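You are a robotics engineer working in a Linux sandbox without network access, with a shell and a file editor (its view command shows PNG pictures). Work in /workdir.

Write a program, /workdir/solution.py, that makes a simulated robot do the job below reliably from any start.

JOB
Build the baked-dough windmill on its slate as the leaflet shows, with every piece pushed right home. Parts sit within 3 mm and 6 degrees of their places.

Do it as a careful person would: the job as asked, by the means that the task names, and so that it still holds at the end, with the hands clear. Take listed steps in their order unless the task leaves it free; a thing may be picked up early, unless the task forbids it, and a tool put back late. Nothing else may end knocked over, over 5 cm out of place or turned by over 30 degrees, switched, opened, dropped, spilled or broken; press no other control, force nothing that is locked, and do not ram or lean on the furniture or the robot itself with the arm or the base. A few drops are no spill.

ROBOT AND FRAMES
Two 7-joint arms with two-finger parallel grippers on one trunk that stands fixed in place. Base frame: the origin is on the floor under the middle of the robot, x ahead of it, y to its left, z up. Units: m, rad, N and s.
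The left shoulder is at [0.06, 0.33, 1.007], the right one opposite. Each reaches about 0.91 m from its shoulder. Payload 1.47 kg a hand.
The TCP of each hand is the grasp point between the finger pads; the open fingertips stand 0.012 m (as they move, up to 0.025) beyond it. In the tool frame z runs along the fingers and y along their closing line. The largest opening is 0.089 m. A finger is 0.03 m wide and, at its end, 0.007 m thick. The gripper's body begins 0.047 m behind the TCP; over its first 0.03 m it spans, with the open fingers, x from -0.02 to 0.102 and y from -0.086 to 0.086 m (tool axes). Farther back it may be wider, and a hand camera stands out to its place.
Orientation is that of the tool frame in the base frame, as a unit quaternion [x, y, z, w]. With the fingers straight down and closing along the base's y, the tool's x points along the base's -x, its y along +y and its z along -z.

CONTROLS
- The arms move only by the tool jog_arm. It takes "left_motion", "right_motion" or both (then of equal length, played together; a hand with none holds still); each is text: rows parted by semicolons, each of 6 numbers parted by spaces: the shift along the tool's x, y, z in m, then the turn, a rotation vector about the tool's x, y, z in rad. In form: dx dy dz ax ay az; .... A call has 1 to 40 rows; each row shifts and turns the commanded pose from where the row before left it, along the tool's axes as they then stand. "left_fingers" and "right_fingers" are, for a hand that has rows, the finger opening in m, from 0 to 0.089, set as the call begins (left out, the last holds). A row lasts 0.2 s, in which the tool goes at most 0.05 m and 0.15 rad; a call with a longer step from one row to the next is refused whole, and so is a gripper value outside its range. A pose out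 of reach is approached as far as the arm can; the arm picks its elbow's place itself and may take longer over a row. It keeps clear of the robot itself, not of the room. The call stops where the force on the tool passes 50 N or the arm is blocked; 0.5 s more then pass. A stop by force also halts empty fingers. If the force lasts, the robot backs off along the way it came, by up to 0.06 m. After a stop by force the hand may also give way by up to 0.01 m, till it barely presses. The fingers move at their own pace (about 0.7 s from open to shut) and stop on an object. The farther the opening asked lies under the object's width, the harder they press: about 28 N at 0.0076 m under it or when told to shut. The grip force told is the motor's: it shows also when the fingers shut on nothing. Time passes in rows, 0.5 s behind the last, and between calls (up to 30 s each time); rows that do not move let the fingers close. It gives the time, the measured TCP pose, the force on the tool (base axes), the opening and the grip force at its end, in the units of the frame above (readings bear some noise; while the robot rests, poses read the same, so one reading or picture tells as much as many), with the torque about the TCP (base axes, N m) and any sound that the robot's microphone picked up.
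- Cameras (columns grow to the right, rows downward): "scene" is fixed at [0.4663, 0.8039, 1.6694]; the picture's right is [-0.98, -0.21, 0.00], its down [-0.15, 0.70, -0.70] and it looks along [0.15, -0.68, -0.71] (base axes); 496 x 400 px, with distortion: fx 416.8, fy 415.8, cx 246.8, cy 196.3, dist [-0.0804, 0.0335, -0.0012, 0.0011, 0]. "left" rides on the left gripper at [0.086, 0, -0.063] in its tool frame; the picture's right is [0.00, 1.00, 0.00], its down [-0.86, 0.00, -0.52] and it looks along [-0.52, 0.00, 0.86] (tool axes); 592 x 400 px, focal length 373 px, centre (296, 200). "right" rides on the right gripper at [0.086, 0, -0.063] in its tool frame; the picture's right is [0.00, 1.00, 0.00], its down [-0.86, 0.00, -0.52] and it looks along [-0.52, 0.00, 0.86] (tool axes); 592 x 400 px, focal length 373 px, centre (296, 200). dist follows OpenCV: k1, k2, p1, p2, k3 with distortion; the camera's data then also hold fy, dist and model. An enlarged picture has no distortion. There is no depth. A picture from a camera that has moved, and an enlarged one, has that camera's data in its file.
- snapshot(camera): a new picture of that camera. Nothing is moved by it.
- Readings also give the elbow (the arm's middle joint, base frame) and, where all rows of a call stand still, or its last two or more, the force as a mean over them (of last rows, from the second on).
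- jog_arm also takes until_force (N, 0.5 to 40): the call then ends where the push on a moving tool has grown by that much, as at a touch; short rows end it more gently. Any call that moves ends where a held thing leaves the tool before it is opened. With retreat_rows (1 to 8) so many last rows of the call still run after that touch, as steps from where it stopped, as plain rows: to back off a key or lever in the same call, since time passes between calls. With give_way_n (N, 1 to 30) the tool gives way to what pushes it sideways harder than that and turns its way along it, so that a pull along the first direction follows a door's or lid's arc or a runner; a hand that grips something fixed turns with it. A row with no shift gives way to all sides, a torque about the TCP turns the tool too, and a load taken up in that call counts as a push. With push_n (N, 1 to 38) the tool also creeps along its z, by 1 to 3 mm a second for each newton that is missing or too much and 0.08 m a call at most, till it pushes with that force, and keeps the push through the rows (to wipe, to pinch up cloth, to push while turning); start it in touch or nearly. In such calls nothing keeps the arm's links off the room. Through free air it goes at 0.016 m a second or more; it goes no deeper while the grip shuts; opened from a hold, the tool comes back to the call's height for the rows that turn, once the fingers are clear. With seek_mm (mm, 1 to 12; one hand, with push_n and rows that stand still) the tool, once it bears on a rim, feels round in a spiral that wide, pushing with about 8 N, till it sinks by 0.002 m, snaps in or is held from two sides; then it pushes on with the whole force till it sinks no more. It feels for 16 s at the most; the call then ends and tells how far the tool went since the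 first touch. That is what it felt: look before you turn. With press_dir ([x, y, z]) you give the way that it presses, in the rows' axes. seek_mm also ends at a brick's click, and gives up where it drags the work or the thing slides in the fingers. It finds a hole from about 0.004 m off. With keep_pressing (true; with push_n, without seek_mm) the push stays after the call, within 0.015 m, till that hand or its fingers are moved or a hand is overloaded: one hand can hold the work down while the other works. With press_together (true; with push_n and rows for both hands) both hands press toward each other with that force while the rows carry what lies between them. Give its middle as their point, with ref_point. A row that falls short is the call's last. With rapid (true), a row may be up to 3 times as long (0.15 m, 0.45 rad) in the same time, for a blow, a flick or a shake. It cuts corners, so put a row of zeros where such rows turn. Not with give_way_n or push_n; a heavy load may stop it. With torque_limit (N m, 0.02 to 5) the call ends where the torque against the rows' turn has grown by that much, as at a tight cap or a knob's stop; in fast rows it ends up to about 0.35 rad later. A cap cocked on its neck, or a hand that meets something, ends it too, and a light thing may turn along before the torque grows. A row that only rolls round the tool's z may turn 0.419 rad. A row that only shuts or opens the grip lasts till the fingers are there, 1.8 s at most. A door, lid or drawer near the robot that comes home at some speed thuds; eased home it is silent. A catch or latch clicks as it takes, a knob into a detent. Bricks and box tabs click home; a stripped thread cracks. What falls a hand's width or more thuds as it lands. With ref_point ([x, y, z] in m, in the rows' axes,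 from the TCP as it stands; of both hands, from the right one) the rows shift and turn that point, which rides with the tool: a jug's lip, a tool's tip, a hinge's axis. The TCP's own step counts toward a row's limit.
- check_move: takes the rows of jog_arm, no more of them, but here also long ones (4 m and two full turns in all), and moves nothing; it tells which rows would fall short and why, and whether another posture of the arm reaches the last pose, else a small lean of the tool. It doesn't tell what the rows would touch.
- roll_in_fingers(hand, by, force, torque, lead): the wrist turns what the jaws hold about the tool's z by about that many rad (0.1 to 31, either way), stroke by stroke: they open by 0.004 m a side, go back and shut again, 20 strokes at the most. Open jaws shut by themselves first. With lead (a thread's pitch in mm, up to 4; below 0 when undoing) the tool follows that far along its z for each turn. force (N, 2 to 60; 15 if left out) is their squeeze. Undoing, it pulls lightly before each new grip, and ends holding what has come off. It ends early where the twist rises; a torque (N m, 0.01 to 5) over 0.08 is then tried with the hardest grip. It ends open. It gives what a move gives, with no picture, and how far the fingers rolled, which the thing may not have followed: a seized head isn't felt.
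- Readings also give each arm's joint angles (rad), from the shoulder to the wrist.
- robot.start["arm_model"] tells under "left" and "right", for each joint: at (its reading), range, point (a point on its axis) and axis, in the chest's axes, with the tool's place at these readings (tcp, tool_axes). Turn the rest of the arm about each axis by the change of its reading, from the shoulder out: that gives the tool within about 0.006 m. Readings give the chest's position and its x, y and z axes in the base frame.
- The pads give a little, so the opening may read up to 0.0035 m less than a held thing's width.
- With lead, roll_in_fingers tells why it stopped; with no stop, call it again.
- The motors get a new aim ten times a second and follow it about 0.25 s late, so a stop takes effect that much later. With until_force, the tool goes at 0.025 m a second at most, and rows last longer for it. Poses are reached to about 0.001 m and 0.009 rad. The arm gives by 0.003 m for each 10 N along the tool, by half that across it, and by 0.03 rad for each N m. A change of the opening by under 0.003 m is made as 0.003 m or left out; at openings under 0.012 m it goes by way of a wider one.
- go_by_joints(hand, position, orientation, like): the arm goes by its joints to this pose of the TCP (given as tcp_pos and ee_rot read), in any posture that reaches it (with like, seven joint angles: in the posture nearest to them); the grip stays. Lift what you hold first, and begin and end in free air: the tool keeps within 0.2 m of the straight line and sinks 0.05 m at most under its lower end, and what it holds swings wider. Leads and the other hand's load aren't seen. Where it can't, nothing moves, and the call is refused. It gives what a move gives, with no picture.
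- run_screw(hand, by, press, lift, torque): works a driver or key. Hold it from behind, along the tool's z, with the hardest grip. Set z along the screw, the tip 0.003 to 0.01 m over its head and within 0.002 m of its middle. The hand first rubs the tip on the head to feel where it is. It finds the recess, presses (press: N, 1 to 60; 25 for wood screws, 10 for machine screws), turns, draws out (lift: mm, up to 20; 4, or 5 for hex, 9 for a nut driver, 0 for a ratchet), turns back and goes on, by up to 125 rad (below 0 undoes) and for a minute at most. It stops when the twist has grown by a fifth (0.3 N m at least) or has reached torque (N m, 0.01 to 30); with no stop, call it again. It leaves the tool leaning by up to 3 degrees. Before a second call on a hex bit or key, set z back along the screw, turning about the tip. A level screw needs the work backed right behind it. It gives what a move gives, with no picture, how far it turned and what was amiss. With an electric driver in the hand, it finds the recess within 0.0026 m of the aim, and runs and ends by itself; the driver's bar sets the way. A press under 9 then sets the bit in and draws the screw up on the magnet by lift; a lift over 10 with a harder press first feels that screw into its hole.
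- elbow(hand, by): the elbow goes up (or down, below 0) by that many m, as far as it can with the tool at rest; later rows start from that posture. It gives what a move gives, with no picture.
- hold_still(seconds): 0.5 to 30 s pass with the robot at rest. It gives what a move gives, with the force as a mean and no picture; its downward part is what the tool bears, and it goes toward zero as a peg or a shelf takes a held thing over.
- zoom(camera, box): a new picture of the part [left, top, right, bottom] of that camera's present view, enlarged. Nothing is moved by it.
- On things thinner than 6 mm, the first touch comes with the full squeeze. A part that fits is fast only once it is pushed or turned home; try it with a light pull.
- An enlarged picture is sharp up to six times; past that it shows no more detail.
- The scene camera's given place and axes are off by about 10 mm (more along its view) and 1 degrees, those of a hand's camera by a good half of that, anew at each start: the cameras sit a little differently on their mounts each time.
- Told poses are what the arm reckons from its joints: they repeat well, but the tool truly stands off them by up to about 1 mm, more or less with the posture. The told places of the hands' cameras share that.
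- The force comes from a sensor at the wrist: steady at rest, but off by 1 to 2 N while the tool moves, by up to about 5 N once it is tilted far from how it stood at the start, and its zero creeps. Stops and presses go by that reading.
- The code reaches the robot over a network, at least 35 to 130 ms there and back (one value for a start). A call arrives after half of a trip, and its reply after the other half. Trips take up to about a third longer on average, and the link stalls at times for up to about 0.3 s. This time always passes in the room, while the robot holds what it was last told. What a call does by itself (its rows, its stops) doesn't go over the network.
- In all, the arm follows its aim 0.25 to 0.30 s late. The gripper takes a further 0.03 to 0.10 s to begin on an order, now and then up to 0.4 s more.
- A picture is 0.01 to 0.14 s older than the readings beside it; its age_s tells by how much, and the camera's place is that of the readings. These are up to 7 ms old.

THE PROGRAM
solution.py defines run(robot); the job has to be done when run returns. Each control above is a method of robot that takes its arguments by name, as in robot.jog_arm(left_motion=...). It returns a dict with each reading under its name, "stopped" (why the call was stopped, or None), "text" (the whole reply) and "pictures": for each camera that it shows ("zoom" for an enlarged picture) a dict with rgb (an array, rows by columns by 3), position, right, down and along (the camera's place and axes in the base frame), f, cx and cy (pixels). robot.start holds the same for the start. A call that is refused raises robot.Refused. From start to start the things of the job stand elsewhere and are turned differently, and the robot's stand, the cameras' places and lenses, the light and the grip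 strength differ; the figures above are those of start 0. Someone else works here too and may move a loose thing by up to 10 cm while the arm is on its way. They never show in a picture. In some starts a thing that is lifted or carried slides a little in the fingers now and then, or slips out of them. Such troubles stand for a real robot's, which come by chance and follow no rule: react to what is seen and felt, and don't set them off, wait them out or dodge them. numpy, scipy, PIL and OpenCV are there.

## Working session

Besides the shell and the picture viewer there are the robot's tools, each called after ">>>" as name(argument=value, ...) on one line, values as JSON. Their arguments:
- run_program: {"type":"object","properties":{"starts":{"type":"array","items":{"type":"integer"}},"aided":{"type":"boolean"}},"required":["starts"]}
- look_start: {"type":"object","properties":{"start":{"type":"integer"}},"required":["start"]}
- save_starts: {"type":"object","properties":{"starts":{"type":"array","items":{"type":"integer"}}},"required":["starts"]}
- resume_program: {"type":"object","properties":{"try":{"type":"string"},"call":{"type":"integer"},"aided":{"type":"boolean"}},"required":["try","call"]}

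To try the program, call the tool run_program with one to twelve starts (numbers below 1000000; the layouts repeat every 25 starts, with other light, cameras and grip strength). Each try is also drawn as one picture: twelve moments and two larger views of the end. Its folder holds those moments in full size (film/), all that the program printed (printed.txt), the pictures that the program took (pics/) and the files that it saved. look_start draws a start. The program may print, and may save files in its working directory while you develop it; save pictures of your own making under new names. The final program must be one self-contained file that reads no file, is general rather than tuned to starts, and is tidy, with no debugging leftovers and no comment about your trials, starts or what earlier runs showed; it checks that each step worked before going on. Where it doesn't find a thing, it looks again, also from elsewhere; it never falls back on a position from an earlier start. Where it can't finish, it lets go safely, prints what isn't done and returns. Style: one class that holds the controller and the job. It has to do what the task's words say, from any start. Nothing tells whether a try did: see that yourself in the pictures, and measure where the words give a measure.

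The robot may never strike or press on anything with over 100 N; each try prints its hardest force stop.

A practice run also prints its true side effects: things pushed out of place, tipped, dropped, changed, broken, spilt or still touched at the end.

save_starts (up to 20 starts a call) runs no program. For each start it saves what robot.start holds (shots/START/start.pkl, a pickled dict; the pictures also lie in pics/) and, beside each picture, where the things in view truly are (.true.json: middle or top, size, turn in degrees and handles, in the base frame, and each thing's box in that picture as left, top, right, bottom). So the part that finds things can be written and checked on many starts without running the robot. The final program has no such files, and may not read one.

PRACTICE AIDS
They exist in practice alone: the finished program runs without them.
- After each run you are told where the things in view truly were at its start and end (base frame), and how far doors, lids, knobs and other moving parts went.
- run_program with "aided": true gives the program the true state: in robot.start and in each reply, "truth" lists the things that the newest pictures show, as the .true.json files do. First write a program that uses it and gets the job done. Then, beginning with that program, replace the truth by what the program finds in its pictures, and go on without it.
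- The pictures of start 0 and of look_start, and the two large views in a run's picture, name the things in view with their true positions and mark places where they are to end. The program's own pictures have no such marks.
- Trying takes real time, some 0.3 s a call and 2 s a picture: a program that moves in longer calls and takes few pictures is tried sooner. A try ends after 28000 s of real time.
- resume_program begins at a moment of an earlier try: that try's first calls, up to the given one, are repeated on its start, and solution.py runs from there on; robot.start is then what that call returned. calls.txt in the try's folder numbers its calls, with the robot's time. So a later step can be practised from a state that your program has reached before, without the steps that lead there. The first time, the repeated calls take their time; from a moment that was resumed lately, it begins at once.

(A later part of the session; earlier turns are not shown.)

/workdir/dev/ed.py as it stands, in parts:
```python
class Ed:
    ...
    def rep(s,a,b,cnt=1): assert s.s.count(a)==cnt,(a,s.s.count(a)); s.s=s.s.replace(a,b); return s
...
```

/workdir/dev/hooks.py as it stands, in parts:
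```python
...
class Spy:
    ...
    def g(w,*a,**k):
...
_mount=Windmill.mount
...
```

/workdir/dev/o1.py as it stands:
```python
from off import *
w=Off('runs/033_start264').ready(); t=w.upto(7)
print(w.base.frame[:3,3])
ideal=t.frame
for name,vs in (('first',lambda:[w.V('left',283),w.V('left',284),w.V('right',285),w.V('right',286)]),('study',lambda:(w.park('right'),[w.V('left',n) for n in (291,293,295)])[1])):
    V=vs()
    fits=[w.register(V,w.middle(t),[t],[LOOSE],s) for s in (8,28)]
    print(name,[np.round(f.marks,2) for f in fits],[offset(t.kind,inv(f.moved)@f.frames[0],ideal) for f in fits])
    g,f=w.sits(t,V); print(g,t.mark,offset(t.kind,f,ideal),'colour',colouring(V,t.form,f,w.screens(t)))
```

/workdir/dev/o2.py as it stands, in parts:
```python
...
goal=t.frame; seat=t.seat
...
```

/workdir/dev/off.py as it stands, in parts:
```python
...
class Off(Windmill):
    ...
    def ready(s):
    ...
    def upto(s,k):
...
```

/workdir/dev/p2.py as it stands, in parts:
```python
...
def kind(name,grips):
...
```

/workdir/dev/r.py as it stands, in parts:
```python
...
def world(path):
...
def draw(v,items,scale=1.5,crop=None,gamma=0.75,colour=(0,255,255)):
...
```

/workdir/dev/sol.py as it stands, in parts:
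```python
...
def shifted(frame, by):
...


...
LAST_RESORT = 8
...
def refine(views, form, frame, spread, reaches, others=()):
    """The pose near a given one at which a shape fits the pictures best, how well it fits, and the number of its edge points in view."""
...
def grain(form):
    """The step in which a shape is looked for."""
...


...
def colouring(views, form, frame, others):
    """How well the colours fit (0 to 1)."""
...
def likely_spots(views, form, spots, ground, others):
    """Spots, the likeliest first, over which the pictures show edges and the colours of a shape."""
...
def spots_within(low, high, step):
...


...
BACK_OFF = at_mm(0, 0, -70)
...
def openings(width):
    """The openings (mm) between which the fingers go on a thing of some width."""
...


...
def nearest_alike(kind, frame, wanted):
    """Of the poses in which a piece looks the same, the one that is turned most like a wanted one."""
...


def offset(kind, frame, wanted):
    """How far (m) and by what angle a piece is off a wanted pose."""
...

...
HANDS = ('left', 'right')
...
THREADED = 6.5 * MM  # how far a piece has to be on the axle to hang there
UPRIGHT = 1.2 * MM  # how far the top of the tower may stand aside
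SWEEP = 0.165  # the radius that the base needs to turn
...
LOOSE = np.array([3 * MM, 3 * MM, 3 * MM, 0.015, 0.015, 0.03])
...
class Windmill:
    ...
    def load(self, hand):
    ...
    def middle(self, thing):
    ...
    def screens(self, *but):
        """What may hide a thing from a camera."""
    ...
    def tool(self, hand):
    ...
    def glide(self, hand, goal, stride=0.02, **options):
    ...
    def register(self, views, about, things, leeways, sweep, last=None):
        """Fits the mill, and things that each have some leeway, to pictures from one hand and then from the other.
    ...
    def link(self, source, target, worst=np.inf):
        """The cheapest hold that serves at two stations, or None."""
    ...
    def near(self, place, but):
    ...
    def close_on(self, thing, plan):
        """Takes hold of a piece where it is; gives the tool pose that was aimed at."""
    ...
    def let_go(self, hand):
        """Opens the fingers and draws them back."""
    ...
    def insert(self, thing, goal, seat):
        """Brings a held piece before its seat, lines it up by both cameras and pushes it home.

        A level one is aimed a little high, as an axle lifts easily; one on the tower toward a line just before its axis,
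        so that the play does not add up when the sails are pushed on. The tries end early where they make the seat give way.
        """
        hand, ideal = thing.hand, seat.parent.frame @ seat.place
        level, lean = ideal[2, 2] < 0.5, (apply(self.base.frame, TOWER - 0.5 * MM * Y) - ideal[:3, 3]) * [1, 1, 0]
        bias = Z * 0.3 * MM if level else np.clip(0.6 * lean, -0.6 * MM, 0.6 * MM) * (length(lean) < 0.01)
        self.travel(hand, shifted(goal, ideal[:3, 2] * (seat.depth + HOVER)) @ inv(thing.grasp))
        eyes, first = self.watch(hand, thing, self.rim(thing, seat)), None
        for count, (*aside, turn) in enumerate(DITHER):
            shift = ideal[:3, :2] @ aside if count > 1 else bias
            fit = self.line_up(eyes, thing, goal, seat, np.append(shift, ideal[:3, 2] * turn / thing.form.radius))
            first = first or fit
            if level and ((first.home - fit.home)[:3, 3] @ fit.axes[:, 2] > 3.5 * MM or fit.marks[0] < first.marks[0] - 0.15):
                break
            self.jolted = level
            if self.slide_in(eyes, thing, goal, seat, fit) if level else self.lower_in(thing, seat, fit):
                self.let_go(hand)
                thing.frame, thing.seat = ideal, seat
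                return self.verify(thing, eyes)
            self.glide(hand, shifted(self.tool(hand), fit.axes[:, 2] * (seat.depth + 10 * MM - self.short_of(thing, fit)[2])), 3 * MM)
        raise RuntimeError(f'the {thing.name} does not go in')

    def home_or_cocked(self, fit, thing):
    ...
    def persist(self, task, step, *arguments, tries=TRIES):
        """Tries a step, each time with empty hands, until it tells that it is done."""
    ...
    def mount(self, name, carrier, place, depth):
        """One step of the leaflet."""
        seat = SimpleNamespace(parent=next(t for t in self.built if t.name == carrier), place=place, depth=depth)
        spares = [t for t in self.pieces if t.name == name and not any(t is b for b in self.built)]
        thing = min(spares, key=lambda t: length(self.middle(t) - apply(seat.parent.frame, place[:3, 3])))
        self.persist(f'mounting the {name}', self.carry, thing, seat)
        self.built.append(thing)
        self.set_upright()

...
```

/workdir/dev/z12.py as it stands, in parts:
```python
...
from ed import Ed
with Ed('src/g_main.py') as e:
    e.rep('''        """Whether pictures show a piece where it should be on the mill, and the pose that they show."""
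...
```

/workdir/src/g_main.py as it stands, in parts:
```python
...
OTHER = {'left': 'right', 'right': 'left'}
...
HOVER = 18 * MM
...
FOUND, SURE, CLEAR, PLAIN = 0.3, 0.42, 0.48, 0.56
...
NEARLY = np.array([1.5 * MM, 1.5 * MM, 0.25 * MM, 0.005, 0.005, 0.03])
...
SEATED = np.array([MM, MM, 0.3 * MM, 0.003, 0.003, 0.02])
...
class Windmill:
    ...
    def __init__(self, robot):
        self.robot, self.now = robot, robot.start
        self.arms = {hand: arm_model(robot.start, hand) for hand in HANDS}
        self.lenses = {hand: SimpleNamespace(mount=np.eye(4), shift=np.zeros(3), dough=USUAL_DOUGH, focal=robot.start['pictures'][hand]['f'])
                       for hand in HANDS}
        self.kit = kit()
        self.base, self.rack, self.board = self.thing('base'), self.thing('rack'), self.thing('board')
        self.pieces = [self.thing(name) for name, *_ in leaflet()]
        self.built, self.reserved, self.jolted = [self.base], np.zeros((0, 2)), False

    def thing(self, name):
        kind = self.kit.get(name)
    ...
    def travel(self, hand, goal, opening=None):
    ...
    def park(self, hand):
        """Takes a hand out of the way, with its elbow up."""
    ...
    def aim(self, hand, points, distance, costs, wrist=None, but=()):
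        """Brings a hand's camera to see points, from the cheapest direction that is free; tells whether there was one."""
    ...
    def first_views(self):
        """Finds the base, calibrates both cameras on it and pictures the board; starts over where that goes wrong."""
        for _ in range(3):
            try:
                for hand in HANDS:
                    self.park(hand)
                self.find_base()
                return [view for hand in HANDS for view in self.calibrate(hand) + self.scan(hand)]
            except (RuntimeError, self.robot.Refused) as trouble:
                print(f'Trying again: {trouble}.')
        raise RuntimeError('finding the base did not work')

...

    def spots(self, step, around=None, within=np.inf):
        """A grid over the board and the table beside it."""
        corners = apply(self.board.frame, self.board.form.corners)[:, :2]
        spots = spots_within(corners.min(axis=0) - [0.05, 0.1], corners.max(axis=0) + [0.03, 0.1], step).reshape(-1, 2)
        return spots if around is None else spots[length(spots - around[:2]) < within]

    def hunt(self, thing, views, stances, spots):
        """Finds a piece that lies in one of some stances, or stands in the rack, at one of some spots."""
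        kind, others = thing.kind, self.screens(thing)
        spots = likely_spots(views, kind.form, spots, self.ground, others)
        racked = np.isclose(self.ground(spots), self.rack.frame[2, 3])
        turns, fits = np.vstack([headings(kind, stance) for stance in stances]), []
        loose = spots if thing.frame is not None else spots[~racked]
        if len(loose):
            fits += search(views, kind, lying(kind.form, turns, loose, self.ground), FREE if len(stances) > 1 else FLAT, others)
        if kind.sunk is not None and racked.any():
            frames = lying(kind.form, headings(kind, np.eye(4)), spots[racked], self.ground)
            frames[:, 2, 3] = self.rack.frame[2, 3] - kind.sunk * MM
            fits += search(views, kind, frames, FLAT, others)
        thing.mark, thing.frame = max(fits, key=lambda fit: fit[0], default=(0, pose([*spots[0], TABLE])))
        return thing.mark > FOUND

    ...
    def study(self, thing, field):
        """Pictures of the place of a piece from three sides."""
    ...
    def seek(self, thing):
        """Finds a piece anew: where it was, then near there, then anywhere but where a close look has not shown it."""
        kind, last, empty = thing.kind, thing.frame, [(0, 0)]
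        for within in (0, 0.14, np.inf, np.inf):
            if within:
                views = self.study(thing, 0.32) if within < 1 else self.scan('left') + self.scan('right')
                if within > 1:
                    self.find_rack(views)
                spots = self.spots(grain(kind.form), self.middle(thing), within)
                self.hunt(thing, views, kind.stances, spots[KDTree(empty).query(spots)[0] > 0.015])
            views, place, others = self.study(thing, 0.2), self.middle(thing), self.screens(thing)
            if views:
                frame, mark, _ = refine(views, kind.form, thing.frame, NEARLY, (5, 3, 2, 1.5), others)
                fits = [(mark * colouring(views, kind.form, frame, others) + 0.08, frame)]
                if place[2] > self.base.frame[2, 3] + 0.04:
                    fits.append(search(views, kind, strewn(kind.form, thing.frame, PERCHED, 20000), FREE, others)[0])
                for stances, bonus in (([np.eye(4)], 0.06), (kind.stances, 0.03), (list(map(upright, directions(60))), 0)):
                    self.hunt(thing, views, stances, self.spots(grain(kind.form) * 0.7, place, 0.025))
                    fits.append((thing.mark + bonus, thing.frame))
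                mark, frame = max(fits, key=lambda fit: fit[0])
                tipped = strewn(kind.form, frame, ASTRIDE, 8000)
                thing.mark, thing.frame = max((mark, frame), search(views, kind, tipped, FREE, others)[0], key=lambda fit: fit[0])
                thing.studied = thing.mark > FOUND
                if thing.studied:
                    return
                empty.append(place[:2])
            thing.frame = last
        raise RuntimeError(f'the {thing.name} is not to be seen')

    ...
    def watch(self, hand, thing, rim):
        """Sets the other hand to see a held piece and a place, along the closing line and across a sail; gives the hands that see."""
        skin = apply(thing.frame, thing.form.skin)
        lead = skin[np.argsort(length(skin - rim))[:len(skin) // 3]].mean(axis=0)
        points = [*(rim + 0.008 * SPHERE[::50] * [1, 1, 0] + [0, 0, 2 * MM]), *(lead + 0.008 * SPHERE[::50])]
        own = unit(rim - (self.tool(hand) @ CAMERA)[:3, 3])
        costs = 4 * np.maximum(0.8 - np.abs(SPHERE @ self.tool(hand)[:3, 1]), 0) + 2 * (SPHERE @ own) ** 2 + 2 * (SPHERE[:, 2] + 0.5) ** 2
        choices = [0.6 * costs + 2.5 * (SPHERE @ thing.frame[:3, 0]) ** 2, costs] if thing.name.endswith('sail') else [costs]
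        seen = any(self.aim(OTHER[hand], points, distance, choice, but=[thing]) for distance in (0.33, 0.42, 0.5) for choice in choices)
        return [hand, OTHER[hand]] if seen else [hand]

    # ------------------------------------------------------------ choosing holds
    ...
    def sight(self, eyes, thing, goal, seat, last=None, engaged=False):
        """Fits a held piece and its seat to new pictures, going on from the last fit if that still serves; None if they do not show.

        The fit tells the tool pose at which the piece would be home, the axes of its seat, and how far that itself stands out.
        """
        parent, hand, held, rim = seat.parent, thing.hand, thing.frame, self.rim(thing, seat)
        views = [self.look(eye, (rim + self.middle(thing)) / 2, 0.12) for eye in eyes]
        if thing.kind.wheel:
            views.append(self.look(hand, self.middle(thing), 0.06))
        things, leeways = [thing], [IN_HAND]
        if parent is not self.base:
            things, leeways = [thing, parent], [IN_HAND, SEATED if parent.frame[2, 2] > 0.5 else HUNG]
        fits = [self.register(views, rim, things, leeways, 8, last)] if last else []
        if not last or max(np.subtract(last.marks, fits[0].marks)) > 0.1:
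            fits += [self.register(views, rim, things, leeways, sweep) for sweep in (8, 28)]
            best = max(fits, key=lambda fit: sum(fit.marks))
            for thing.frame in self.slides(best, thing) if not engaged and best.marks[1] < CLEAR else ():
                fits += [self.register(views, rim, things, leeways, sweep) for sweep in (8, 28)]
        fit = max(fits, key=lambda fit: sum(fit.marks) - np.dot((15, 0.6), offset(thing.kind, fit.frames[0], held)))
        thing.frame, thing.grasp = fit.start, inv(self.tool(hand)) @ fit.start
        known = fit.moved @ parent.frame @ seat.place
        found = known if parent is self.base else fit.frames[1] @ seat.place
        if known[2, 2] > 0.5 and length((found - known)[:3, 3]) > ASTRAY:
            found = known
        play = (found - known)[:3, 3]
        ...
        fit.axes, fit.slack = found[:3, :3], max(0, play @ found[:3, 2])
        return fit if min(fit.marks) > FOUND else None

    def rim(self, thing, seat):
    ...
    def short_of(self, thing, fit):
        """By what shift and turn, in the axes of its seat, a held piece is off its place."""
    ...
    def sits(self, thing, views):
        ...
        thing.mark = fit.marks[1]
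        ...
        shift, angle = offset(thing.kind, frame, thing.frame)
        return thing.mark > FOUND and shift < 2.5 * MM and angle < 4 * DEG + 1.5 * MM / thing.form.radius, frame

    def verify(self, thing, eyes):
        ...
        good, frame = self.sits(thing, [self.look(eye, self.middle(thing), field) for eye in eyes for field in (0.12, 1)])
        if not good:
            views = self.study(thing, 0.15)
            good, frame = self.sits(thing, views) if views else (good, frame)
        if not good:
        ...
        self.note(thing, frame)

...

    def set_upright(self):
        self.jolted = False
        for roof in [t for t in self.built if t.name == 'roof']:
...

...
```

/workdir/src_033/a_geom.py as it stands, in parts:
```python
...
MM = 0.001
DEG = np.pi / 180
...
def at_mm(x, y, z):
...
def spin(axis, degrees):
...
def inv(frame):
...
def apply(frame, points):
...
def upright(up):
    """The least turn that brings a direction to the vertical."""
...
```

```bash
cd /workdir && grep -n "reg" dev/hooks.py | cut -c1-400; nproc; cat > dev/o4.py <<'E'
import sys,glob,pickle,collections
from multiprocessing import Pool
sys.path.insert(0,'dev')
from r import *
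def one(f):
    w,V,s=world(f)
    t=w.all[s['things_i'][0]] if 'things_i' in s else w.all[s['i'][0] if isinstance(s['i'],list) else s['i']]
    if t.hand or len(V)<3: return None
    fit=w.register(V,w.middle(t),[t],[LOOSE],8)
    others=[(o,fit.moved@fr,m) for o,fr,m in w.screens(t)]
    return t.name,round(fit.marks[1],2),round(colouring(fit.views,t.form,fit.frames[0],others),2),f
if __name__=='__main__':
    fs=[]
    for f in sorted(glob.glob('runs/031_start*/s*_reg.pkl')):
        s=pickle.load(open(f,'rb'))
        if len(s['views'])>=3 and not any(t['hand'] for t in s['things']): fs.append(f)
    print(len(fs),list(s.keys()))
    with Pool() as p: R=[r for r in p.map(one,fs) if r]
    D=collections.defaultdict(list)
    for n,m,c,f in R: D[n].append((m,c))
    for n in D: print(n,' '.join(f'{m}/{c}' for m,c in sorted(D[n])))
E
python - <<'E'
import pickle
s=pickle.load(open('/workdir/runs/031_start226/s0066_reg.pkl','rb')); print({k:(v if k not in('things','lenses','now','arms','truth','views','board') else '..') for k,v in s.items()})
E
```

```text
75:def b_reg(w,views,about,things,leeways,*a):
76:    if LAST[0]!=SPY.n: LAST[0]=SPY.n; dump(w,'reg',views=vinfo(views),i=[idx(w,t) for t in things],args=(about,leeways,*a))
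77:def a_reg(w,r,b,t,views,about,things,*a):
78:    moved,frames,marks=r.moved,r.frames,r.marks; o=f'reg{len(views)}/{a[1] if len(a)==2 else "t"} mill {marks[0]:.2f} {(apply(moved,about)-about)*1000}{np.degrees(turn_of(moved))}'
83:wrap('register',b_reg,a_reg)
2
{'things': '..', 'board': '..', 'lenses': '..', 'now': '..', 'built': [0], 'n': 66, 'arms': '..', 'truth': '..', 'views': '..', 'i': [3], 'args': (array([0.6708702 , 0.02044921, 0.7954    ]), [array([0.003, 0.003, 0.003, 0.015, 0.015, 0.03 ])], 8)}
```

```bash
cd /workdir && export OMP_NUM_THREADS=1 && time timeout 200 python dev/o4.py
```

```text
200 ['things', 'board', 'lenses', 'now', 'built', 'n', 'arms', 'truth', 'views', 'i', 'args']
two-window wall 0.58/0.95 0.61/0.72 0.63/1 0.64/0.87 0.67/1 0.68/0.95 0.71/1 0.71/1 0.72/1 0.73/0.86 0.76/0.93
door wall 0.62/1 0.65/0.67 0.65/1 0.65/1 0.65/1 0.66/0.89 0.67/1 0.68/0.83 0.73/1
one-window wall 0.59/0.56 0.59/0.57 0.62/0.43 0.62/0.48 0.64/0.49 0.65/0.5 0.65/0.95 0.66/0.49 0.66/0.64 0.67/0.61 0.68/0.47 0.69/0.72 0.7/0.6 0.71/0.68 0.72/0.67 0.72/0.72 0.74/0.58 0.75/0.39 0.75/0.55 0.75/0.59
flour sack 0.7/0.58 0.7/0.9 0.71/0.91 0.73/0.96 0.74/0.8 0.74/0.89 0.74/1 0.75/0.65 0.75/0.71 0.76/0.78 0.76/0.83 0.76/0.86 0.76/0.94 0.77/0.77 0.77/0.8 0.77/0.82 0.77/0.9 0.79/0.76 0.8/0.7 0.8/0.83
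doorstep 0.46/0.2 0.5/0.15 0.53/0.04 0.53/0.06 0.56/0.06 0.61/0.29 0.63/0.25 0.67/0.95 0.68/1 0.74/1 0.76/1 0.78/1 0.79/1 0.79/1
wheat sheaf 0.55/0.59 0.58/0.39 0.58/0.44 0.59/0.49 0.59/0.79 0.6/0.4 0.6/0.64 0.62/0.65 0.65/0.38 0.68/0.47
picket fence 0.55/1 0.56/0.68 0.57/0.33 0.57/0.47 0.57/0.87 0.57/0.95 0.58/0.56 0.59/1 0.6/0.43 0.6/0.73 0.61/0.48 0.61/0.58 0.61/0.82 0.62/0.56 0.63/0.72 0.63/0.9 0.64/0.73 0.64/0.94 0.66/1 0.67/1
gallery deck 0.7/1 0.72/0.96 0.73/1 0.73/1 0.73/1 0.74/1 0.75/1 0.75/1 0.75/1 0.77/1
large storey 0.64/0.78 0.64/0.84 0.64/0.93 0.67/0.9 0.68/0.88 0.7/0.92 0.71/0.7 0.71/0.93 0.72/0.88 0.74/0.86
medium storey 0.6/1 0.63/1 0.63/1 0.65/1 0.65/1 0.65/1 0.66/1 0.68/1 0.72/1
small storey 0.65/0.91 0.67/0.85 0.68/0.89 0.68/0.98 0.69/0.93 0.7/0.89 0.7/1 0.71/0.82 0.71/0.95 0.73/0.79
roof 0.66/1 0.66/1 0.67/1 0.7/1 0.7/1 0.71/1 0.71/1 0.73/1 0.74/1 0.76/1
finial 0.64/1 0.79/1 0.8/0.99 0.8/1 0.82/1 0.84/1 0.87/1 0.87/1 0.87/1 0.88/1
axle 0.72/0.96 0.73/1 0.75/1 0.76/0.92 0.76/1 0.77/0.86 0.77/0.91 0.78/0.96 0.8/0.93 0.81/1
dark sail 0.56/1 0.57/0.93 0.57/0.97 0.58/0.98 0.58/1 0.59/1 0.59/1 0.61/0.99 0.63/1
light sail 0.58/0.99 0.59/0.99 0.6/0.8 0.6/0.88 0.6/0.97 0.61/0.75 0.61/1 0.62/0.79 0.65/1.0
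hub cap 0.48/0.5 0.51/0.67 0.52/0.74 0.57/0.83 0.57/0.86 0.58/0.68 0.6/0.55 0.6/0.62 0.63/0.69
real	1m22.467s
user	2m32.420s
sys	0m3.741s
```

```bash
cd /workdir && cat > /tmp/e34.py <<'E'
import sys; sys.path.insert(0,'dev')
from ed import Ed
with Ed('src/g_main.py') as e:
    e.rep('''        self.built, self.reserved, self.jolted = [self.base], np.zeros((0, 2)), False
''','''        self.built, self.reserved, self.jolted = [self.base], np.zeros((0, 2)), False
        self.troubles = (RuntimeError, LookupError, ValueError, robot.Refused)
''')
    e.rep('''    def spots(self, step, around=None, within=np.inf):
        """A grid over the board and the table beside it."""
        corners = apply(self.board.frame, self.board.form.corners)[:, :2]
        spots = spots_within(corners.min(axis=0) - [0.05, 0.1], corners.max(axis=0) + [0.03, 0.1], step).reshape(-1, 2)
''','''    def spots(self, step, around=None, within=np.inf, beside=0.1):
        """A grid over the board and some of the table beside it."""
        corners = apply(self.board.frame, self.board.form.corners)[:, :2]
        spots = spots_within(corners.min(axis=0) - [0.05, beside], corners.max(axis=0) + [0.03, beside], step).reshape(-1, 2)
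''')
    e.rep('''        kind, others = thing.kind, self.screens(thing)
        spots = likely_spots(''','''        kind, others, thing.mark = thing.kind, self.screens(thing), 0
        if not len(spots):
            return False
        spots = likely_spots(''')
    e.rep('''self.spots(grain(kind.form), self.middle(thing), within)
''','''self.spots(grain(kind.form), self.middle(thing), within, 0.3 if within < 1 else 0.1)
''')
    e.rep('''self.spots(grain(kind.form) * 0.7, place, 0.025))''','''self.spots(grain(kind.form) * 0.7, place, 0.025, 0.3))''')
    e.rep('''        seen = any(self.aim(OTHER[hand], points, distance, choice, but=[thing]) for distance in (0.33, 0.42, 0.5) for choice in choices)
        return [hand, OTHER[hand]] if seen else [hand]
''','''        for distance, choice in product((0.33, 0.42, 0.5), choices):
            try:
                if self.aim(OTHER[hand], points, distance, choice, but=[thing]):
                    return [hand, OTHER[hand]]
            except RuntimeError as trouble:
                print(f'Watching from elsewhere: {trouble}.')
                self.park(OTHER[hand])
        return [hand]
''')
    e.rep('''        return fit if min(fit.marks) > FOUND else None
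''','''        return fit if min(fit.marks[1:]) > FOUND and (fit.marks[0] > FOUND or max(fit.marks[2:], default=0) > PLAIN) else None
''')
    e.rep('''        return thing.mark > FOUND and shift < 2.5 * MM and''','''        return thing.mark > (SURE if thing.frame[2, 2] > 0.5 else FOUND) and shift < 2.5 * MM and''')
    e.rep('''            except (RuntimeError, self.robot.Refused) as trouble:
                print(f'Trying again: {trouble}.')
        raise RuntimeError('finding the base did not work')''','''            except self.troubles as trouble:
                print(f'Trying again: {trouble}.')
        raise RuntimeError('finding the base did not work')''')
    e.rep('''            except (RuntimeError, self.robot.Refused) as trouble:
                print(f'Trying again: {trouble}.')
        raise RuntimeError(f'{task} did not work')''','''            except self.troubles as trouble:
                print(f'Trying again: {trouble}.')
        raise RuntimeError(f'{task} did not work')''')
    e.rep('''        except (RuntimeError, self.robot.Refused) as trouble:
            print(f'Stopped''','''        except self.troubles as trouble:
            print(f'Stopped''')
    e.rep('''        except (RuntimeError, self.robot.Refused) as trouble:
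            print(f'The hands''','''        except self.troubles as trouble:
            print(f'The hands''')
    e.rep('''    def set_upright(self):
''','''    def leaning(self, wall, views):
        """The pose in which pictures show a wall leaning in its slot, or None where it stands upright."""
        fit = self.register(views, self.middle(wall), [wall], [SEATED], 8)
        others = [(form, fit.moved @ frame, margin) for form, frame, margin in self.screens(wall)]
        edges = [at_mm(0, -3.8 * side, 0) @ spin(X, TOPPLED * side) @ at_mm(0, 3.8 * side, 0) for side in (1, -1)]
        fits = [refine(fit.views, wall.form, fit.moved @ wall.frame @ tilt, NEARLY * [1, 1, 1, 6, 1, 1], (5, 3, 2, 1.5), others)
                for tilt in (np.eye(4), *edges)]
        frame, mark, _ = max(fits, key=lambda found: found[1])
        return inv(fit.moved) @ frame if mark > max(SURE, fits[0][1] + 0.08) and frame[2, 2] < np.cos(4 * DEG) else None

    def right_walls(self, walls):
        """Stands up a wall that was pushed over as far as its slot lets it; tells whether there was none."""
        views = self.study(walls[0], 0.22)
        for wall in walls if views else ():
            erect, frame = wall.frame, self.leaning(wall, views)
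            if frame is not None:
                print(f'The {wall.name} leans.')
                try:
                    wall.frame, wall.studied = frame, True
                    self.draw(wall, lambda plan: erect @ inv(nearest_alike(wall.kind, wall.frame, erect)))
                finally:
                    wall.frame = erect
                return False
        return True

    def set_upright(self):
''')
E
python /tmp/e34.py && grep -n "def nudged" -A8 src/a_geom.py
```

```text
70:def nudged(frame, about, change):
71-    """Poses shifted and turned about a point by six numbers each."""
72-    return pose(about + change[..., :3], change[..., 3:]) @ pose(-about) @ frame
73-
74-
75-def upright(up):
76-    """The least turn that brings a direction to the vertical."""
77-    axis = np.cross(up, Z)
78-    return pose(turn=(unit(axis) if length(axis) > 1e-6 else X) * np.arccos(np.clip(up[2], -1, 1)))
```

```bash
cd /workdir && cat > /tmp/e35.py <<'E'
import sys; sys.path.insert(0,'dev')
from ed import Ed
with Ed('src/g_main.py') as e:
    e.rep('''    def right_walls(self, walls):
        """Stands up a wall that was pushed over as far as its slot lets it; tells whether there was none."""
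        views = self.study(walls[0], 0.22)
        for wall in walls if views else ():
            erect, frame = wall.frame, self.leaning(wall, views)
            if frame is not None:
                print(f'The {wall.name} leans.')
                try:
                    wall.frame, wall.studied = frame, True
                    self.draw(wall, lambda plan: erect @ inv(nearest_alike(wall.kind, wall.frame, erect)))
                finally:
                    wall.frame = erect
                return False
        return True

    def set_upright(self):
        self.jolted = False
        for roof in [t for t in self.built if t.name == 'roof']:
            with suppress(RuntimeError):
                self.persist('setting the tower upright', self.plumb, roof, tries=4)
''','''    def stand_up(self, wall, frame):
        """Turns a wall from a leaning pose back to its own."""
        erect, wall.frame, wall.studied = wall.frame, frame, True
        try:
            station = self.station(wall, frame, Z * MM, self.near(self.middle(wall), wall))
            plan = self.link(station, station, LAST_RESORT)
            if plan:
                self.close_on(wall, plan)
                self.glide(plan.hand, erect @ inv(frame) @ self.tool(plan.hand), MM, until_force=8)
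                self.let_go(plan.hand)
        finally:
            wall.frame = erect

    def right_walls(self, walls):
        """Stands up a wall that was pushed over as far as its slot lets it; tells whether there was none."""
        views = self.study(walls[0], 0.24)
        for wall in walls if views else ():
            frame = self.leaning(wall, views)
            if frame is not None:
                print(f'The {wall.name} leans and is set upright.')
                self.stand_up(wall, frame)
                return False
        return True

    def set_upright(self):
        """Rights the tower once it has its roof; after a jolt also the walls, as long as they carry nothing."""
        names, jolted, self.jolted = [t.name for t in self.built], self.jolted, False
        with suppress(RuntimeError):
            if 'roof' in names:
                self.persist('setting the tower upright', self.plumb, self.built[names.index('roof')], tries=4)
            elif jolted and names[1:] and 'gallery deck' not in names:
                self.persist('setting the walls upright', self.right_walls, self.built[1:5], tries=4)
''')
    e.rep('''        raise RuntimeError(f'the {thing.name} does not go in')
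''','''        self.jolted = True
        raise RuntimeError(f'the {thing.name} does not go in')
''')
    e.rep('''        self.persist(f'mounting the {name}', self.carry, thing, seat)
''','''        self.jolted = name == 'gallery deck'  # the last moment at which a wall can be righted
        self.persist(f'mounting the {name}', self.carry, thing, seat)
''')
    e.rep('''UPRIGHT = 1.2''','''TOPPLED = 9  # how far (degrees) a wall leans when it rests against its slot
UPRIGHT = 1.2''')
E
python /tmp/e35.py && ./build.sh >/dev/null; cat > dev/o3.py <<'E'
from off import *
import sol
_r=sol.refine
def spy(*a,**k):
    r=_r(*a,**k); print('   ',round(r[1],2),round(np.degrees(np.arccos(min(1,r[0][2,2]))),1),r[2],end=''); return r
for d,k,sets in (('runs/033_start253',2,((179,181,183),(186,188,190))),('runs/033_start264',6,((291,293,295),))):
    w=Off(d).ready(); t=w.upto(k); w.built.append(t)
    sol.refine=spy
    for ns in sets:
        for h in HANDS: w.park(h)
        V=[w.V('left',n) for n in ns]
        for wall in w.built[1:5]:
            f=w.leaning(wall,V)
            print(' ',wall.name,None if f is None else np.round(np.multiply(offset(wall.kind,f,wall.frame),[1000,57]),1))
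    sol.refine=_r
E
export OMP_NUM_THREADS=1; python dev/o3.py
```

```text
    0.25 0.3 316    0.23 8.8 295    0.56 10.9 331  two-window wall [ 4.5 10.7]
    0.58 0.6 399    0.33 8.3 374    0.35 9.4 309  door wall None
    0.36 0.2 476    0.29 8.4 455    0.23 8.4 491  one-window wall None
    0.29 0.5 355    0.29 9.4 329    0.56 10.7 387  two-window wall [ 4.4 10.5]
    0.63 0.6 407    0.35 8.3 385    0.36 9.2 352  door wall None
    0.46 0.1 561    0.32 8.4 456    0.3 10.3 493  one-window wall None
    0.71 0.1 197    0.27 9.0 178    0.34 8.6 218  two-window wall None
    0.59 0.2 220    0.31 9.1 228    0.39 8.5 155  door wall None
    0.67 0.1 471    0.41 8.7 373    0.4 9.2 497  one-window wall None
    0.58 1.9 90    0.53 9.2 81    0.36 5.5 80  one-window wall None
```

```bash
cd /workdir && sed -i 's/^TOPPLED = 9 /TOPPLED = 10 /; s/fits\[0\]\[1\] + 0.08) and frame/fits[0][1] + 0.15) and frame/' src/g_main.py && ./build.sh >/dev/null; cat > dev/o5.py <<'E'
import sys,glob,pickle
from multiprocessing import Pool
sys.path.insert(0,'dev')
from r import *
def one(d):
    out=[]
    for f in sorted(glob.glob(d+'/s*_reg.pkl')):
        s=pickle.load(open(f,'rb'))
        if len(s['built']) in (7,) and len(s['views'])>=3 and not any(t['hand'] for t in s['things']):
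            w,V,s=world(f); out.append([w.leaning(t,V) is not None for t in w.built[1:5]]); break
    for f in sorted(glob.glob(d+'/s*_mount.pkl')):
        s=pickle.load(open(f,'rb'))
        if len(s['built'])==11:
            w,V,s=world(f); r=[]
            for wall,side in ((w.built[1],-1),(w.built[3],1)):
                fr=wall.frame@at_mm(0,-3.8*side,0)@spin(X,10*side)@at_mm(0,3.8*side,0)
                st=w.station(wall,fr,Z*MM,w.near(w.middle(wall),wall)); p=w.link(st,st,LAST_RESORT)
                r.append(p and (p.hand,round(float(p.cost),1),round(p.width*1000)))
            out.append(r); break
    return d,out
if __name__=='__main__':
    with Pool() as p:
        for r in p.imap(one,sorted(glob.glob('runs/031_start*'))): print(r)
E
export OMP_NUM_THREADS=1; time timeout 120 python dev/o5.py
```

```text
('runs/031_start226', [[False, False, False, False], [('left', 1.0, 8), ('right', 0.5, 8)]])
('runs/031_start232', [[False, False, False, False], [('right', 2.2, 8), ('right', 0.5, 8)]])
('runs/031_start236', [[False, False, False, False], [('left', 3.4, 8), ('right', 0.5, 8)]])
('runs/031_start242', [[False, False, False, False], [None, ('right', 0.5, 8)]])
('runs/031_start244', [[False, False, False, False], [None, ('right', 0.5, 8)]])
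('runs/031_start245', [[False, False, False, False], [('left', 1.0, 8), ('left', 0.5, 8)]])
('runs/031_start246', [[False, False, False, False], [('right', 0.5, 8), ('right', 0.5, 8)]])
('runs/031_start247', [[False, False, False, False], [('right', 0.7, 8), ('right', 0.5, 8)]])
('runs/031_start248', [[False, False, False, False], [None, ('right', 0.5, 8)]])
('runs/031_start249', [[False, False, False, False], [None, ('right', 0.5, 8)]])
real	0m14.478s
user	0m26.518s
sys	0m0.482s
```

```bash
cd /workdir && cat > /tmp/e36.py <<'E'
import sys,re; sys.path.insert(0,'dev')
s=open('src/g_main.py').read()
a=s.index('    def stand_up(self'); b=s.index('    def right_walls(self')
s=s[:a]+'''    def stand_up(self, wall, frame):
        """Tips a wall from a leaning pose back on its foot, with the open fingers astride it."""
        shift = (apply(frame, 0.04 * Z) - apply(wall.frame, 0.04 * Z)) * [1, 1, 0]
        station = self.station(wall, shifted(wall.frame, shift), Z * MM, self.near(self.middle(wall), wall))
        edgewise = station.grips.widths > 0.01
        station.gaps[:, edgewise], station.least[:, edgewise] = -np.inf, np.inf
        plan = self.link(station, station)
        if plan:
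            hand, tool = plan.hand, plan.start @ plan.tool
            self.park(OTHER[hand])
            self.travel(hand, tool @ BACK_OFF, openings(plan.width)[0] * MM)
            self.glide(hand, tool @ at_mm(0, 0, -45))
            if self.glide(hand, tool, 4 * MM, until_force=4):
                self.glide(hand, shifted(tool, -1.3 * shift), MM, until_force=6)
            self.glide(hand, self.tool(hand) @ BACK_OFF, 8 * MM)

'''+s[b:]
open('src/g_main.py','w').write(s)
E
python /tmp/e36.py; ./build.sh >/dev/null; cat > dev/o5.py <<'E'
import sys,glob,pickle
from multiprocessing import Pool
sys.path.insert(0,'dev')
from r import *
def one(d):
    out=[]
    for f in sorted(glob.glob(d+'/s*_mount.pkl')):
        s=pickle.load(open(f,'rb'))
        if len(s['built'])==11:
            w,V,s=world(f); r=[]
            w.park=lambda h:None
            def tr(h,g,o): r.append((h,round(o*1000),(g@at_mm(0,0,70))[:3,2:].T.round(2).tolist()))
            w.travel=tr; w.glide=lambda *a,**k:True
            for wall,side in ((w.built[1],-1),):
                fr=wall.frame@at_mm(0,-3.8*side,0)@spin(X,10*side)@at_mm(0,3.8*side,0)
                w.stand_up(wall,fr); r.append((apply(fr,Z*.04)-apply(wall.frame,Z*.04)).round(4).tolist())
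            out.append(r); break
    return d,out
if __name__=='__main__':
    with Pool() as p:
        for r in p.imap(one,sorted(glob.glob('runs/031_start*'))): print(r)
E
export OMP_NUM_THREADS=1; timeout 120 python dev/o5.py
```

```text
('runs/031_start226', [[('right', 17, [[-0.0, 0.26, -0.97], [0.68, 0.02, 0.83]]), [0.007, 0.0, 0.0001]]])
('runs/031_start232', [[('left', 17, [[-0.02, -0.26, -0.97], [0.7, 0.03, 0.83]]), [0.007, -0.0004, 0.0001]]])
('runs/031_start236', [[('left', 17, [[0.0, -0.5, -0.87], [0.73, 0.07, 0.84]]), [0.007, 0.0, 0.0001]]])
('runs/031_start242', [[('right', 17, [[-0.03, 0.5, -0.87], [0.74, -0.07, 0.84]]), [0.007, 0.0004, 0.0001]]])
('runs/031_start244', [[[0.007, -0.0, 0.0001]]])
('runs/031_start245', [[('left', 17, [[-0.0, 0.0, -1.0], [0.68, 0.12, 0.83]]), [0.007, 0.0, 0.0001]]])
('runs/031_start246', [[('right', 17, [[-0.0, -0.0, -1.0], [0.63, -0.08, 0.83]]), [0.007, -0.0, 0.0001]]])
('runs/031_start247', [[('right', 17, [[-0.0, -0.0, -1.0], [0.63, 0.02, 0.83]]), [0.007, -0.0, 0.0001]]])
('runs/031_start248', [[('left', 17, [[-0.01, -0.5, -0.87], [0.75, 0.05, 0.83]]), [0.007, -0.0001, 0.0001]]])
('runs/031_start249', [[[0.007, -0.0, 0.0001]]])
```

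```bash
cd /workdir && cat > /tmp/e37.py <<'E'
import sys; sys.path.insert(0,'dev')
from ed import Ed
with Ed('src/g_main.py') as e:
    e.rep("leans and is set upright.')","leans.')")
    e.rep('''        return thing.mark > (SURE if thing.frame[2, 2] > 0.5 else FOUND) and shift''','''        needed = max(FOUND, SURE - 0.03 * thing.doubts) if thing.frame[2, 2] > 0.5 else FOUND
        return thing.mark > needed and shift''')
    e.rep('''        if not good:
            thing.frame, thing.mark = frame,''','''        if not good:
            thing.doubts += FOUND < thing.mark < SURE
            thing.frame, thing.mark = frame,''')
E
python /tmp/e37.py; ./build.sh >/dev/null; cat >> dev/o2.py <<'E'
    w.queue=[a,b]; t.frame=shifted(goal,goal[:3,2]*(seat.depth+HOVER))
    f=w.sight(['left','right'],t,goal,seat); print('sight',f and np.round(f.marks,2), f and (w.short_of(t,f)*1000).round(1))
E
export OMP_NUM_THREADS=1; (python dev/o1.py > /tmp/o1 2>&1 & python dev/o2.py > /tmp/o2 2>&1; wait); cut -c1-150 /tmp/o1; grep sight /tmp/o2; tail -3 /tmp/o2 | cut -c1-200; ./build.sh go; python -m pyflakes solution.py 2>&1 | head; python -c "import ast;ast.parse(open('solution.py').read())"; diff <(cat src_033/g_main.py) src/g_main.py; rm -rf src_034; cp -r src src_034; grep -n "open(\|pickle\|truth" solution.py
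```

```text
[0.76017754 0.02018438 0.774     ]
first [array([0.67, 0.34]), array([0.67, 0.33])] [(np.float64(0.0008107889648303574), np.float64(0.013112171125072828)), (np.float64(0.006153539074595
False 0.34328100202267187 (np.float64(0.0008107889648303574), np.float64(0.013112171125072828)) colour 0.2528319279868309
study [array([0.6 , 0.29]), array([0.6 , 0.46])] [(np.float64(0.0016115254561760827), np.float64(0.018764000918024087)), (np.float64(0.010595929141018
False 0.2934889282006907 (np.float64(0.0016115254561760827), np.float64(0.018764000918024087)) colour 0.3603042325958771
sight [0.3  0.48 0.75] [ 0.6 -1.7 51.4 12.6 16.8  4.4]
sight [0.26 0.6  0.65] [ 1.2 -3.7 51.1 27.7 -1.8 -1.3]
sight [0.29 0.56 0.76] [-0.8 -2.4 49.5 15.  17.3 50. ]
[0.28 0.48 0.65] [  0.4   1.3   0.4   2.4  -0.8 -16.8   0.9  -2.6   0.2 -10.  -11.   -8.8] (np.float64(0.0012365414202209952), np.float64(0.035941194751674024))
[0.29 0.48 0.73] [  0.9   1.3   0.7   2.1  -1.2 -19.2   1.8  -3.9   0.4 -10.3 -10.8  -8.7] (np.float64(0.0012979473685239189), np.float64(0.03572197340328825))
sight [0.29 0.56 0.76] [-0.8 -2.4 49.5 15.  17.3 50. ]
python3.13: No module named pyflakes
16a17
> TOPPLED = 10  # how far (degrees) a wall leans when it rests against its slot
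55a57
>         self.troubles = (RuntimeError, LookupError, ValueError, robot.Refused)
328c330
<             except (RuntimeError, self.robot.Refused) as trouble:
---
>             except self.troubles as trouble:
357,358c359,360
<     def spots(self, step, around=None, within=np.inf):
<         """A grid over the board and the table beside it."""
---
>     def spots(self, step, around=None, within=np.inf, beside=0.1):
>         """A grid over the board and some of the table beside it."""
360c362
<         spots = spots_within(corners.min(axis=0) - [0.05, 0.1], corners.max(axis=0) + [0.03, 0.1], step).reshape(-1, 2)
---
>         spots = spots_within(corners.min(axis=0) - [0.05, beside], corners.max(axis=0) + [0.03, beside], step).reshape(-1, 2)
365c367,369
<         kind, others = thing.kind, self.screens(thing)
---
>         kind, others, thing.mark = thing.kind, self.screens(thing), 0
>         if not len(spots):
>             return False
412c416
<                 spots = self.spots(grain(kind.form), self.middle(thing), within)
---
>                 spots = self.spots(grain(kind.form), self.middle(thing), within, 0.3 if within < 1 else 0.1)
421c425
<                     self.hunt(thing, views, stances, self.spots(grain(kind.form) * 0.7, place, 0.025))
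---
>                     self.hunt(thing, views, stances, self.spots(grain(kind.form) * 0.7, place, 0.025, 0.3))
527,528c531,538
<         seen = any(self.aim(OTHER[hand], points, distance, choice, but=[thing]) for distance in (0.33, 0.42, 0.5) for choice in choices)
<         return [hand, OTHER[hand]] if seen else [hand]
---
>         for distance, choice in product((0.33, 0.42, 0.5), choices):
>             try:
>                 if self.aim(OTHER[hand], points, distance, choice, but=[thing]):
>                     return [hand, OTHER[hand]]
>             except RuntimeError as trouble:
>                 print(f'Watching from elsewhere: {trouble}.')
>                 self.park(OTHER[hand])
>         return [hand]
783c793
<         return fit if min(fit.marks) > FOUND else None
---
>         return fit if min(fit.marks[1:]) > FOUND and (fit.marks[0] > FOUND or max(fit.marks[2:], default=0) > PLAIN) else None
887a898
>         self.jolted = True
907c918,919
<         return thing.mark > FOUND and shift < 2.5 * MM and angle < 4 * DEG + 1.5 * MM / thing.form.radius, frame
---
>         needed = max(FOUND, SURE - 0.03 * thing.doubts) if thing.frame[2, 2] > 0.5 else FOUND
>         return thing.mark > needed and shift < 2.5 * MM and angle < 4 * DEG + 1.5 * MM / thing.form.radius, frame
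915a928
>             thing.doubts += FOUND < thing.mark < SURE
1013c1026
<             except (RuntimeError, self.robot.Refused) as trouble:
---
>             except self.troubles as trouble:
1090a1104,1140
>     def leaning(self, wall, views):
>         """The pose in which pictures show a wall leaning in its slot, or None where it stands upright."""
>         fit = self.register(views, self.middle(wall), [wall], [SEATED], 8)
>         others = [(form, fit.moved @ frame, margin) for form, frame, margin in self.screens(wall)]
>         edges = [at_mm(0, -3.8 * side, 0) @ spin(X, TOPPLED * side) @ at_mm(0, 3.8 * side, 0) for side in (1, -1)]
>         fits = [refine(fit.views, wall.form, fit.moved @ wall.frame @ tilt, NEARLY * [1, 1, 1, 6, 1, 1], (5, 3, 2, 1.5), others)
>                 for tilt in (np.eye(4), *edges)]
>         frame, mark, _ = max(fits, key=lambda found: found[1])
>         return inv(fit.moved) @ frame if mark > max(SURE, fits[0][1] + 0.15) and frame[2, 2] < np.cos(4 * DEG) else None
> 
>     def stand_up(self, wall, frame):
>         """Tips a wall from a leaning pose back on its foot, with the open fingers astride it."""
>         shift = (apply(frame, 0.04 * Z) - apply(wall.frame, 0.04 * Z)) * [1, 1, 0]
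>         station = self.station(wall, shifted(wall.frame, shift), Z * MM, self.near(self.middle(wall), wall))
>         edgewise = station.grips.widths > 0.01
>         station.gaps[:, edgewise], station.least[:, edgewise] = -np.inf, np.inf
>         plan = self.link(station, station)
>         if plan:
>             hand, tool = plan.hand, plan.start @ plan.tool
>             self.park(OTHER[hand])
>             self.travel(hand, tool @ BACK_OFF, openings(plan.width)[0] * MM)
>             self.glide(hand, tool @ at_mm(0, 0, -45))
>             if self.glide(hand, tool, 4 * MM, until_force=4):
>                 self.glide(hand, shifted(tool, -1.3 * shift), MM, until_force=6)
>             self.glide(hand, self.tool(hand) @ BACK_OFF, 8 * MM)
> 
>     def right_walls(self, walls):
>         """Stands up a wall that was pushed over as far as its slot lets it; tells whether there was none."""
>         views = self.study(walls[0], 0.24)
>         for wall in walls if views else ():
>             frame = self.leaning(wall, views)
>             if frame is not None:
>                 print(f'The {wall.name} leans.')
>                 self.stand_up(wall, frame)
>                 return False
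>         return True
> 
1092,1095c1142,1148
<         self.jolted = False
<         for roof in [t for t in self.built if t.name == 'roof']:
<             with suppress(RuntimeError):
<                 self.persist('setting the tower upright', self.plumb, roof, tries=4)
---
>         """Rights the tower once it has its roof; after a jolt also the walls, as long as they carry nothing."""
>         names, jolted, self.jolted = [t.name for t in self.built], self.jolted, False
>         with suppress(RuntimeError):
>             if 'roof' in names:
>                 self.persist('setting the tower upright', self.plumb, self.built[names.index('roof')], tries=4)
>             elif jolted and names[1:] and 'gallery deck' not in names:
>                 self.persist('setting the walls upright', self.right_walls, self.built[1:5], tries=4)
1101a1155
>         self.jolted = name == 'gallery deck'  # the last moment at which a wall can be righted
1120c1174
<         except (RuntimeError, self.robot.Refused) as trouble:
---
>         except self.troubles as trouble:
1124c1178
<         except (RuntimeError, self.robot.Refused) as trouble:
---
>         except self.troubles as trouble:
```

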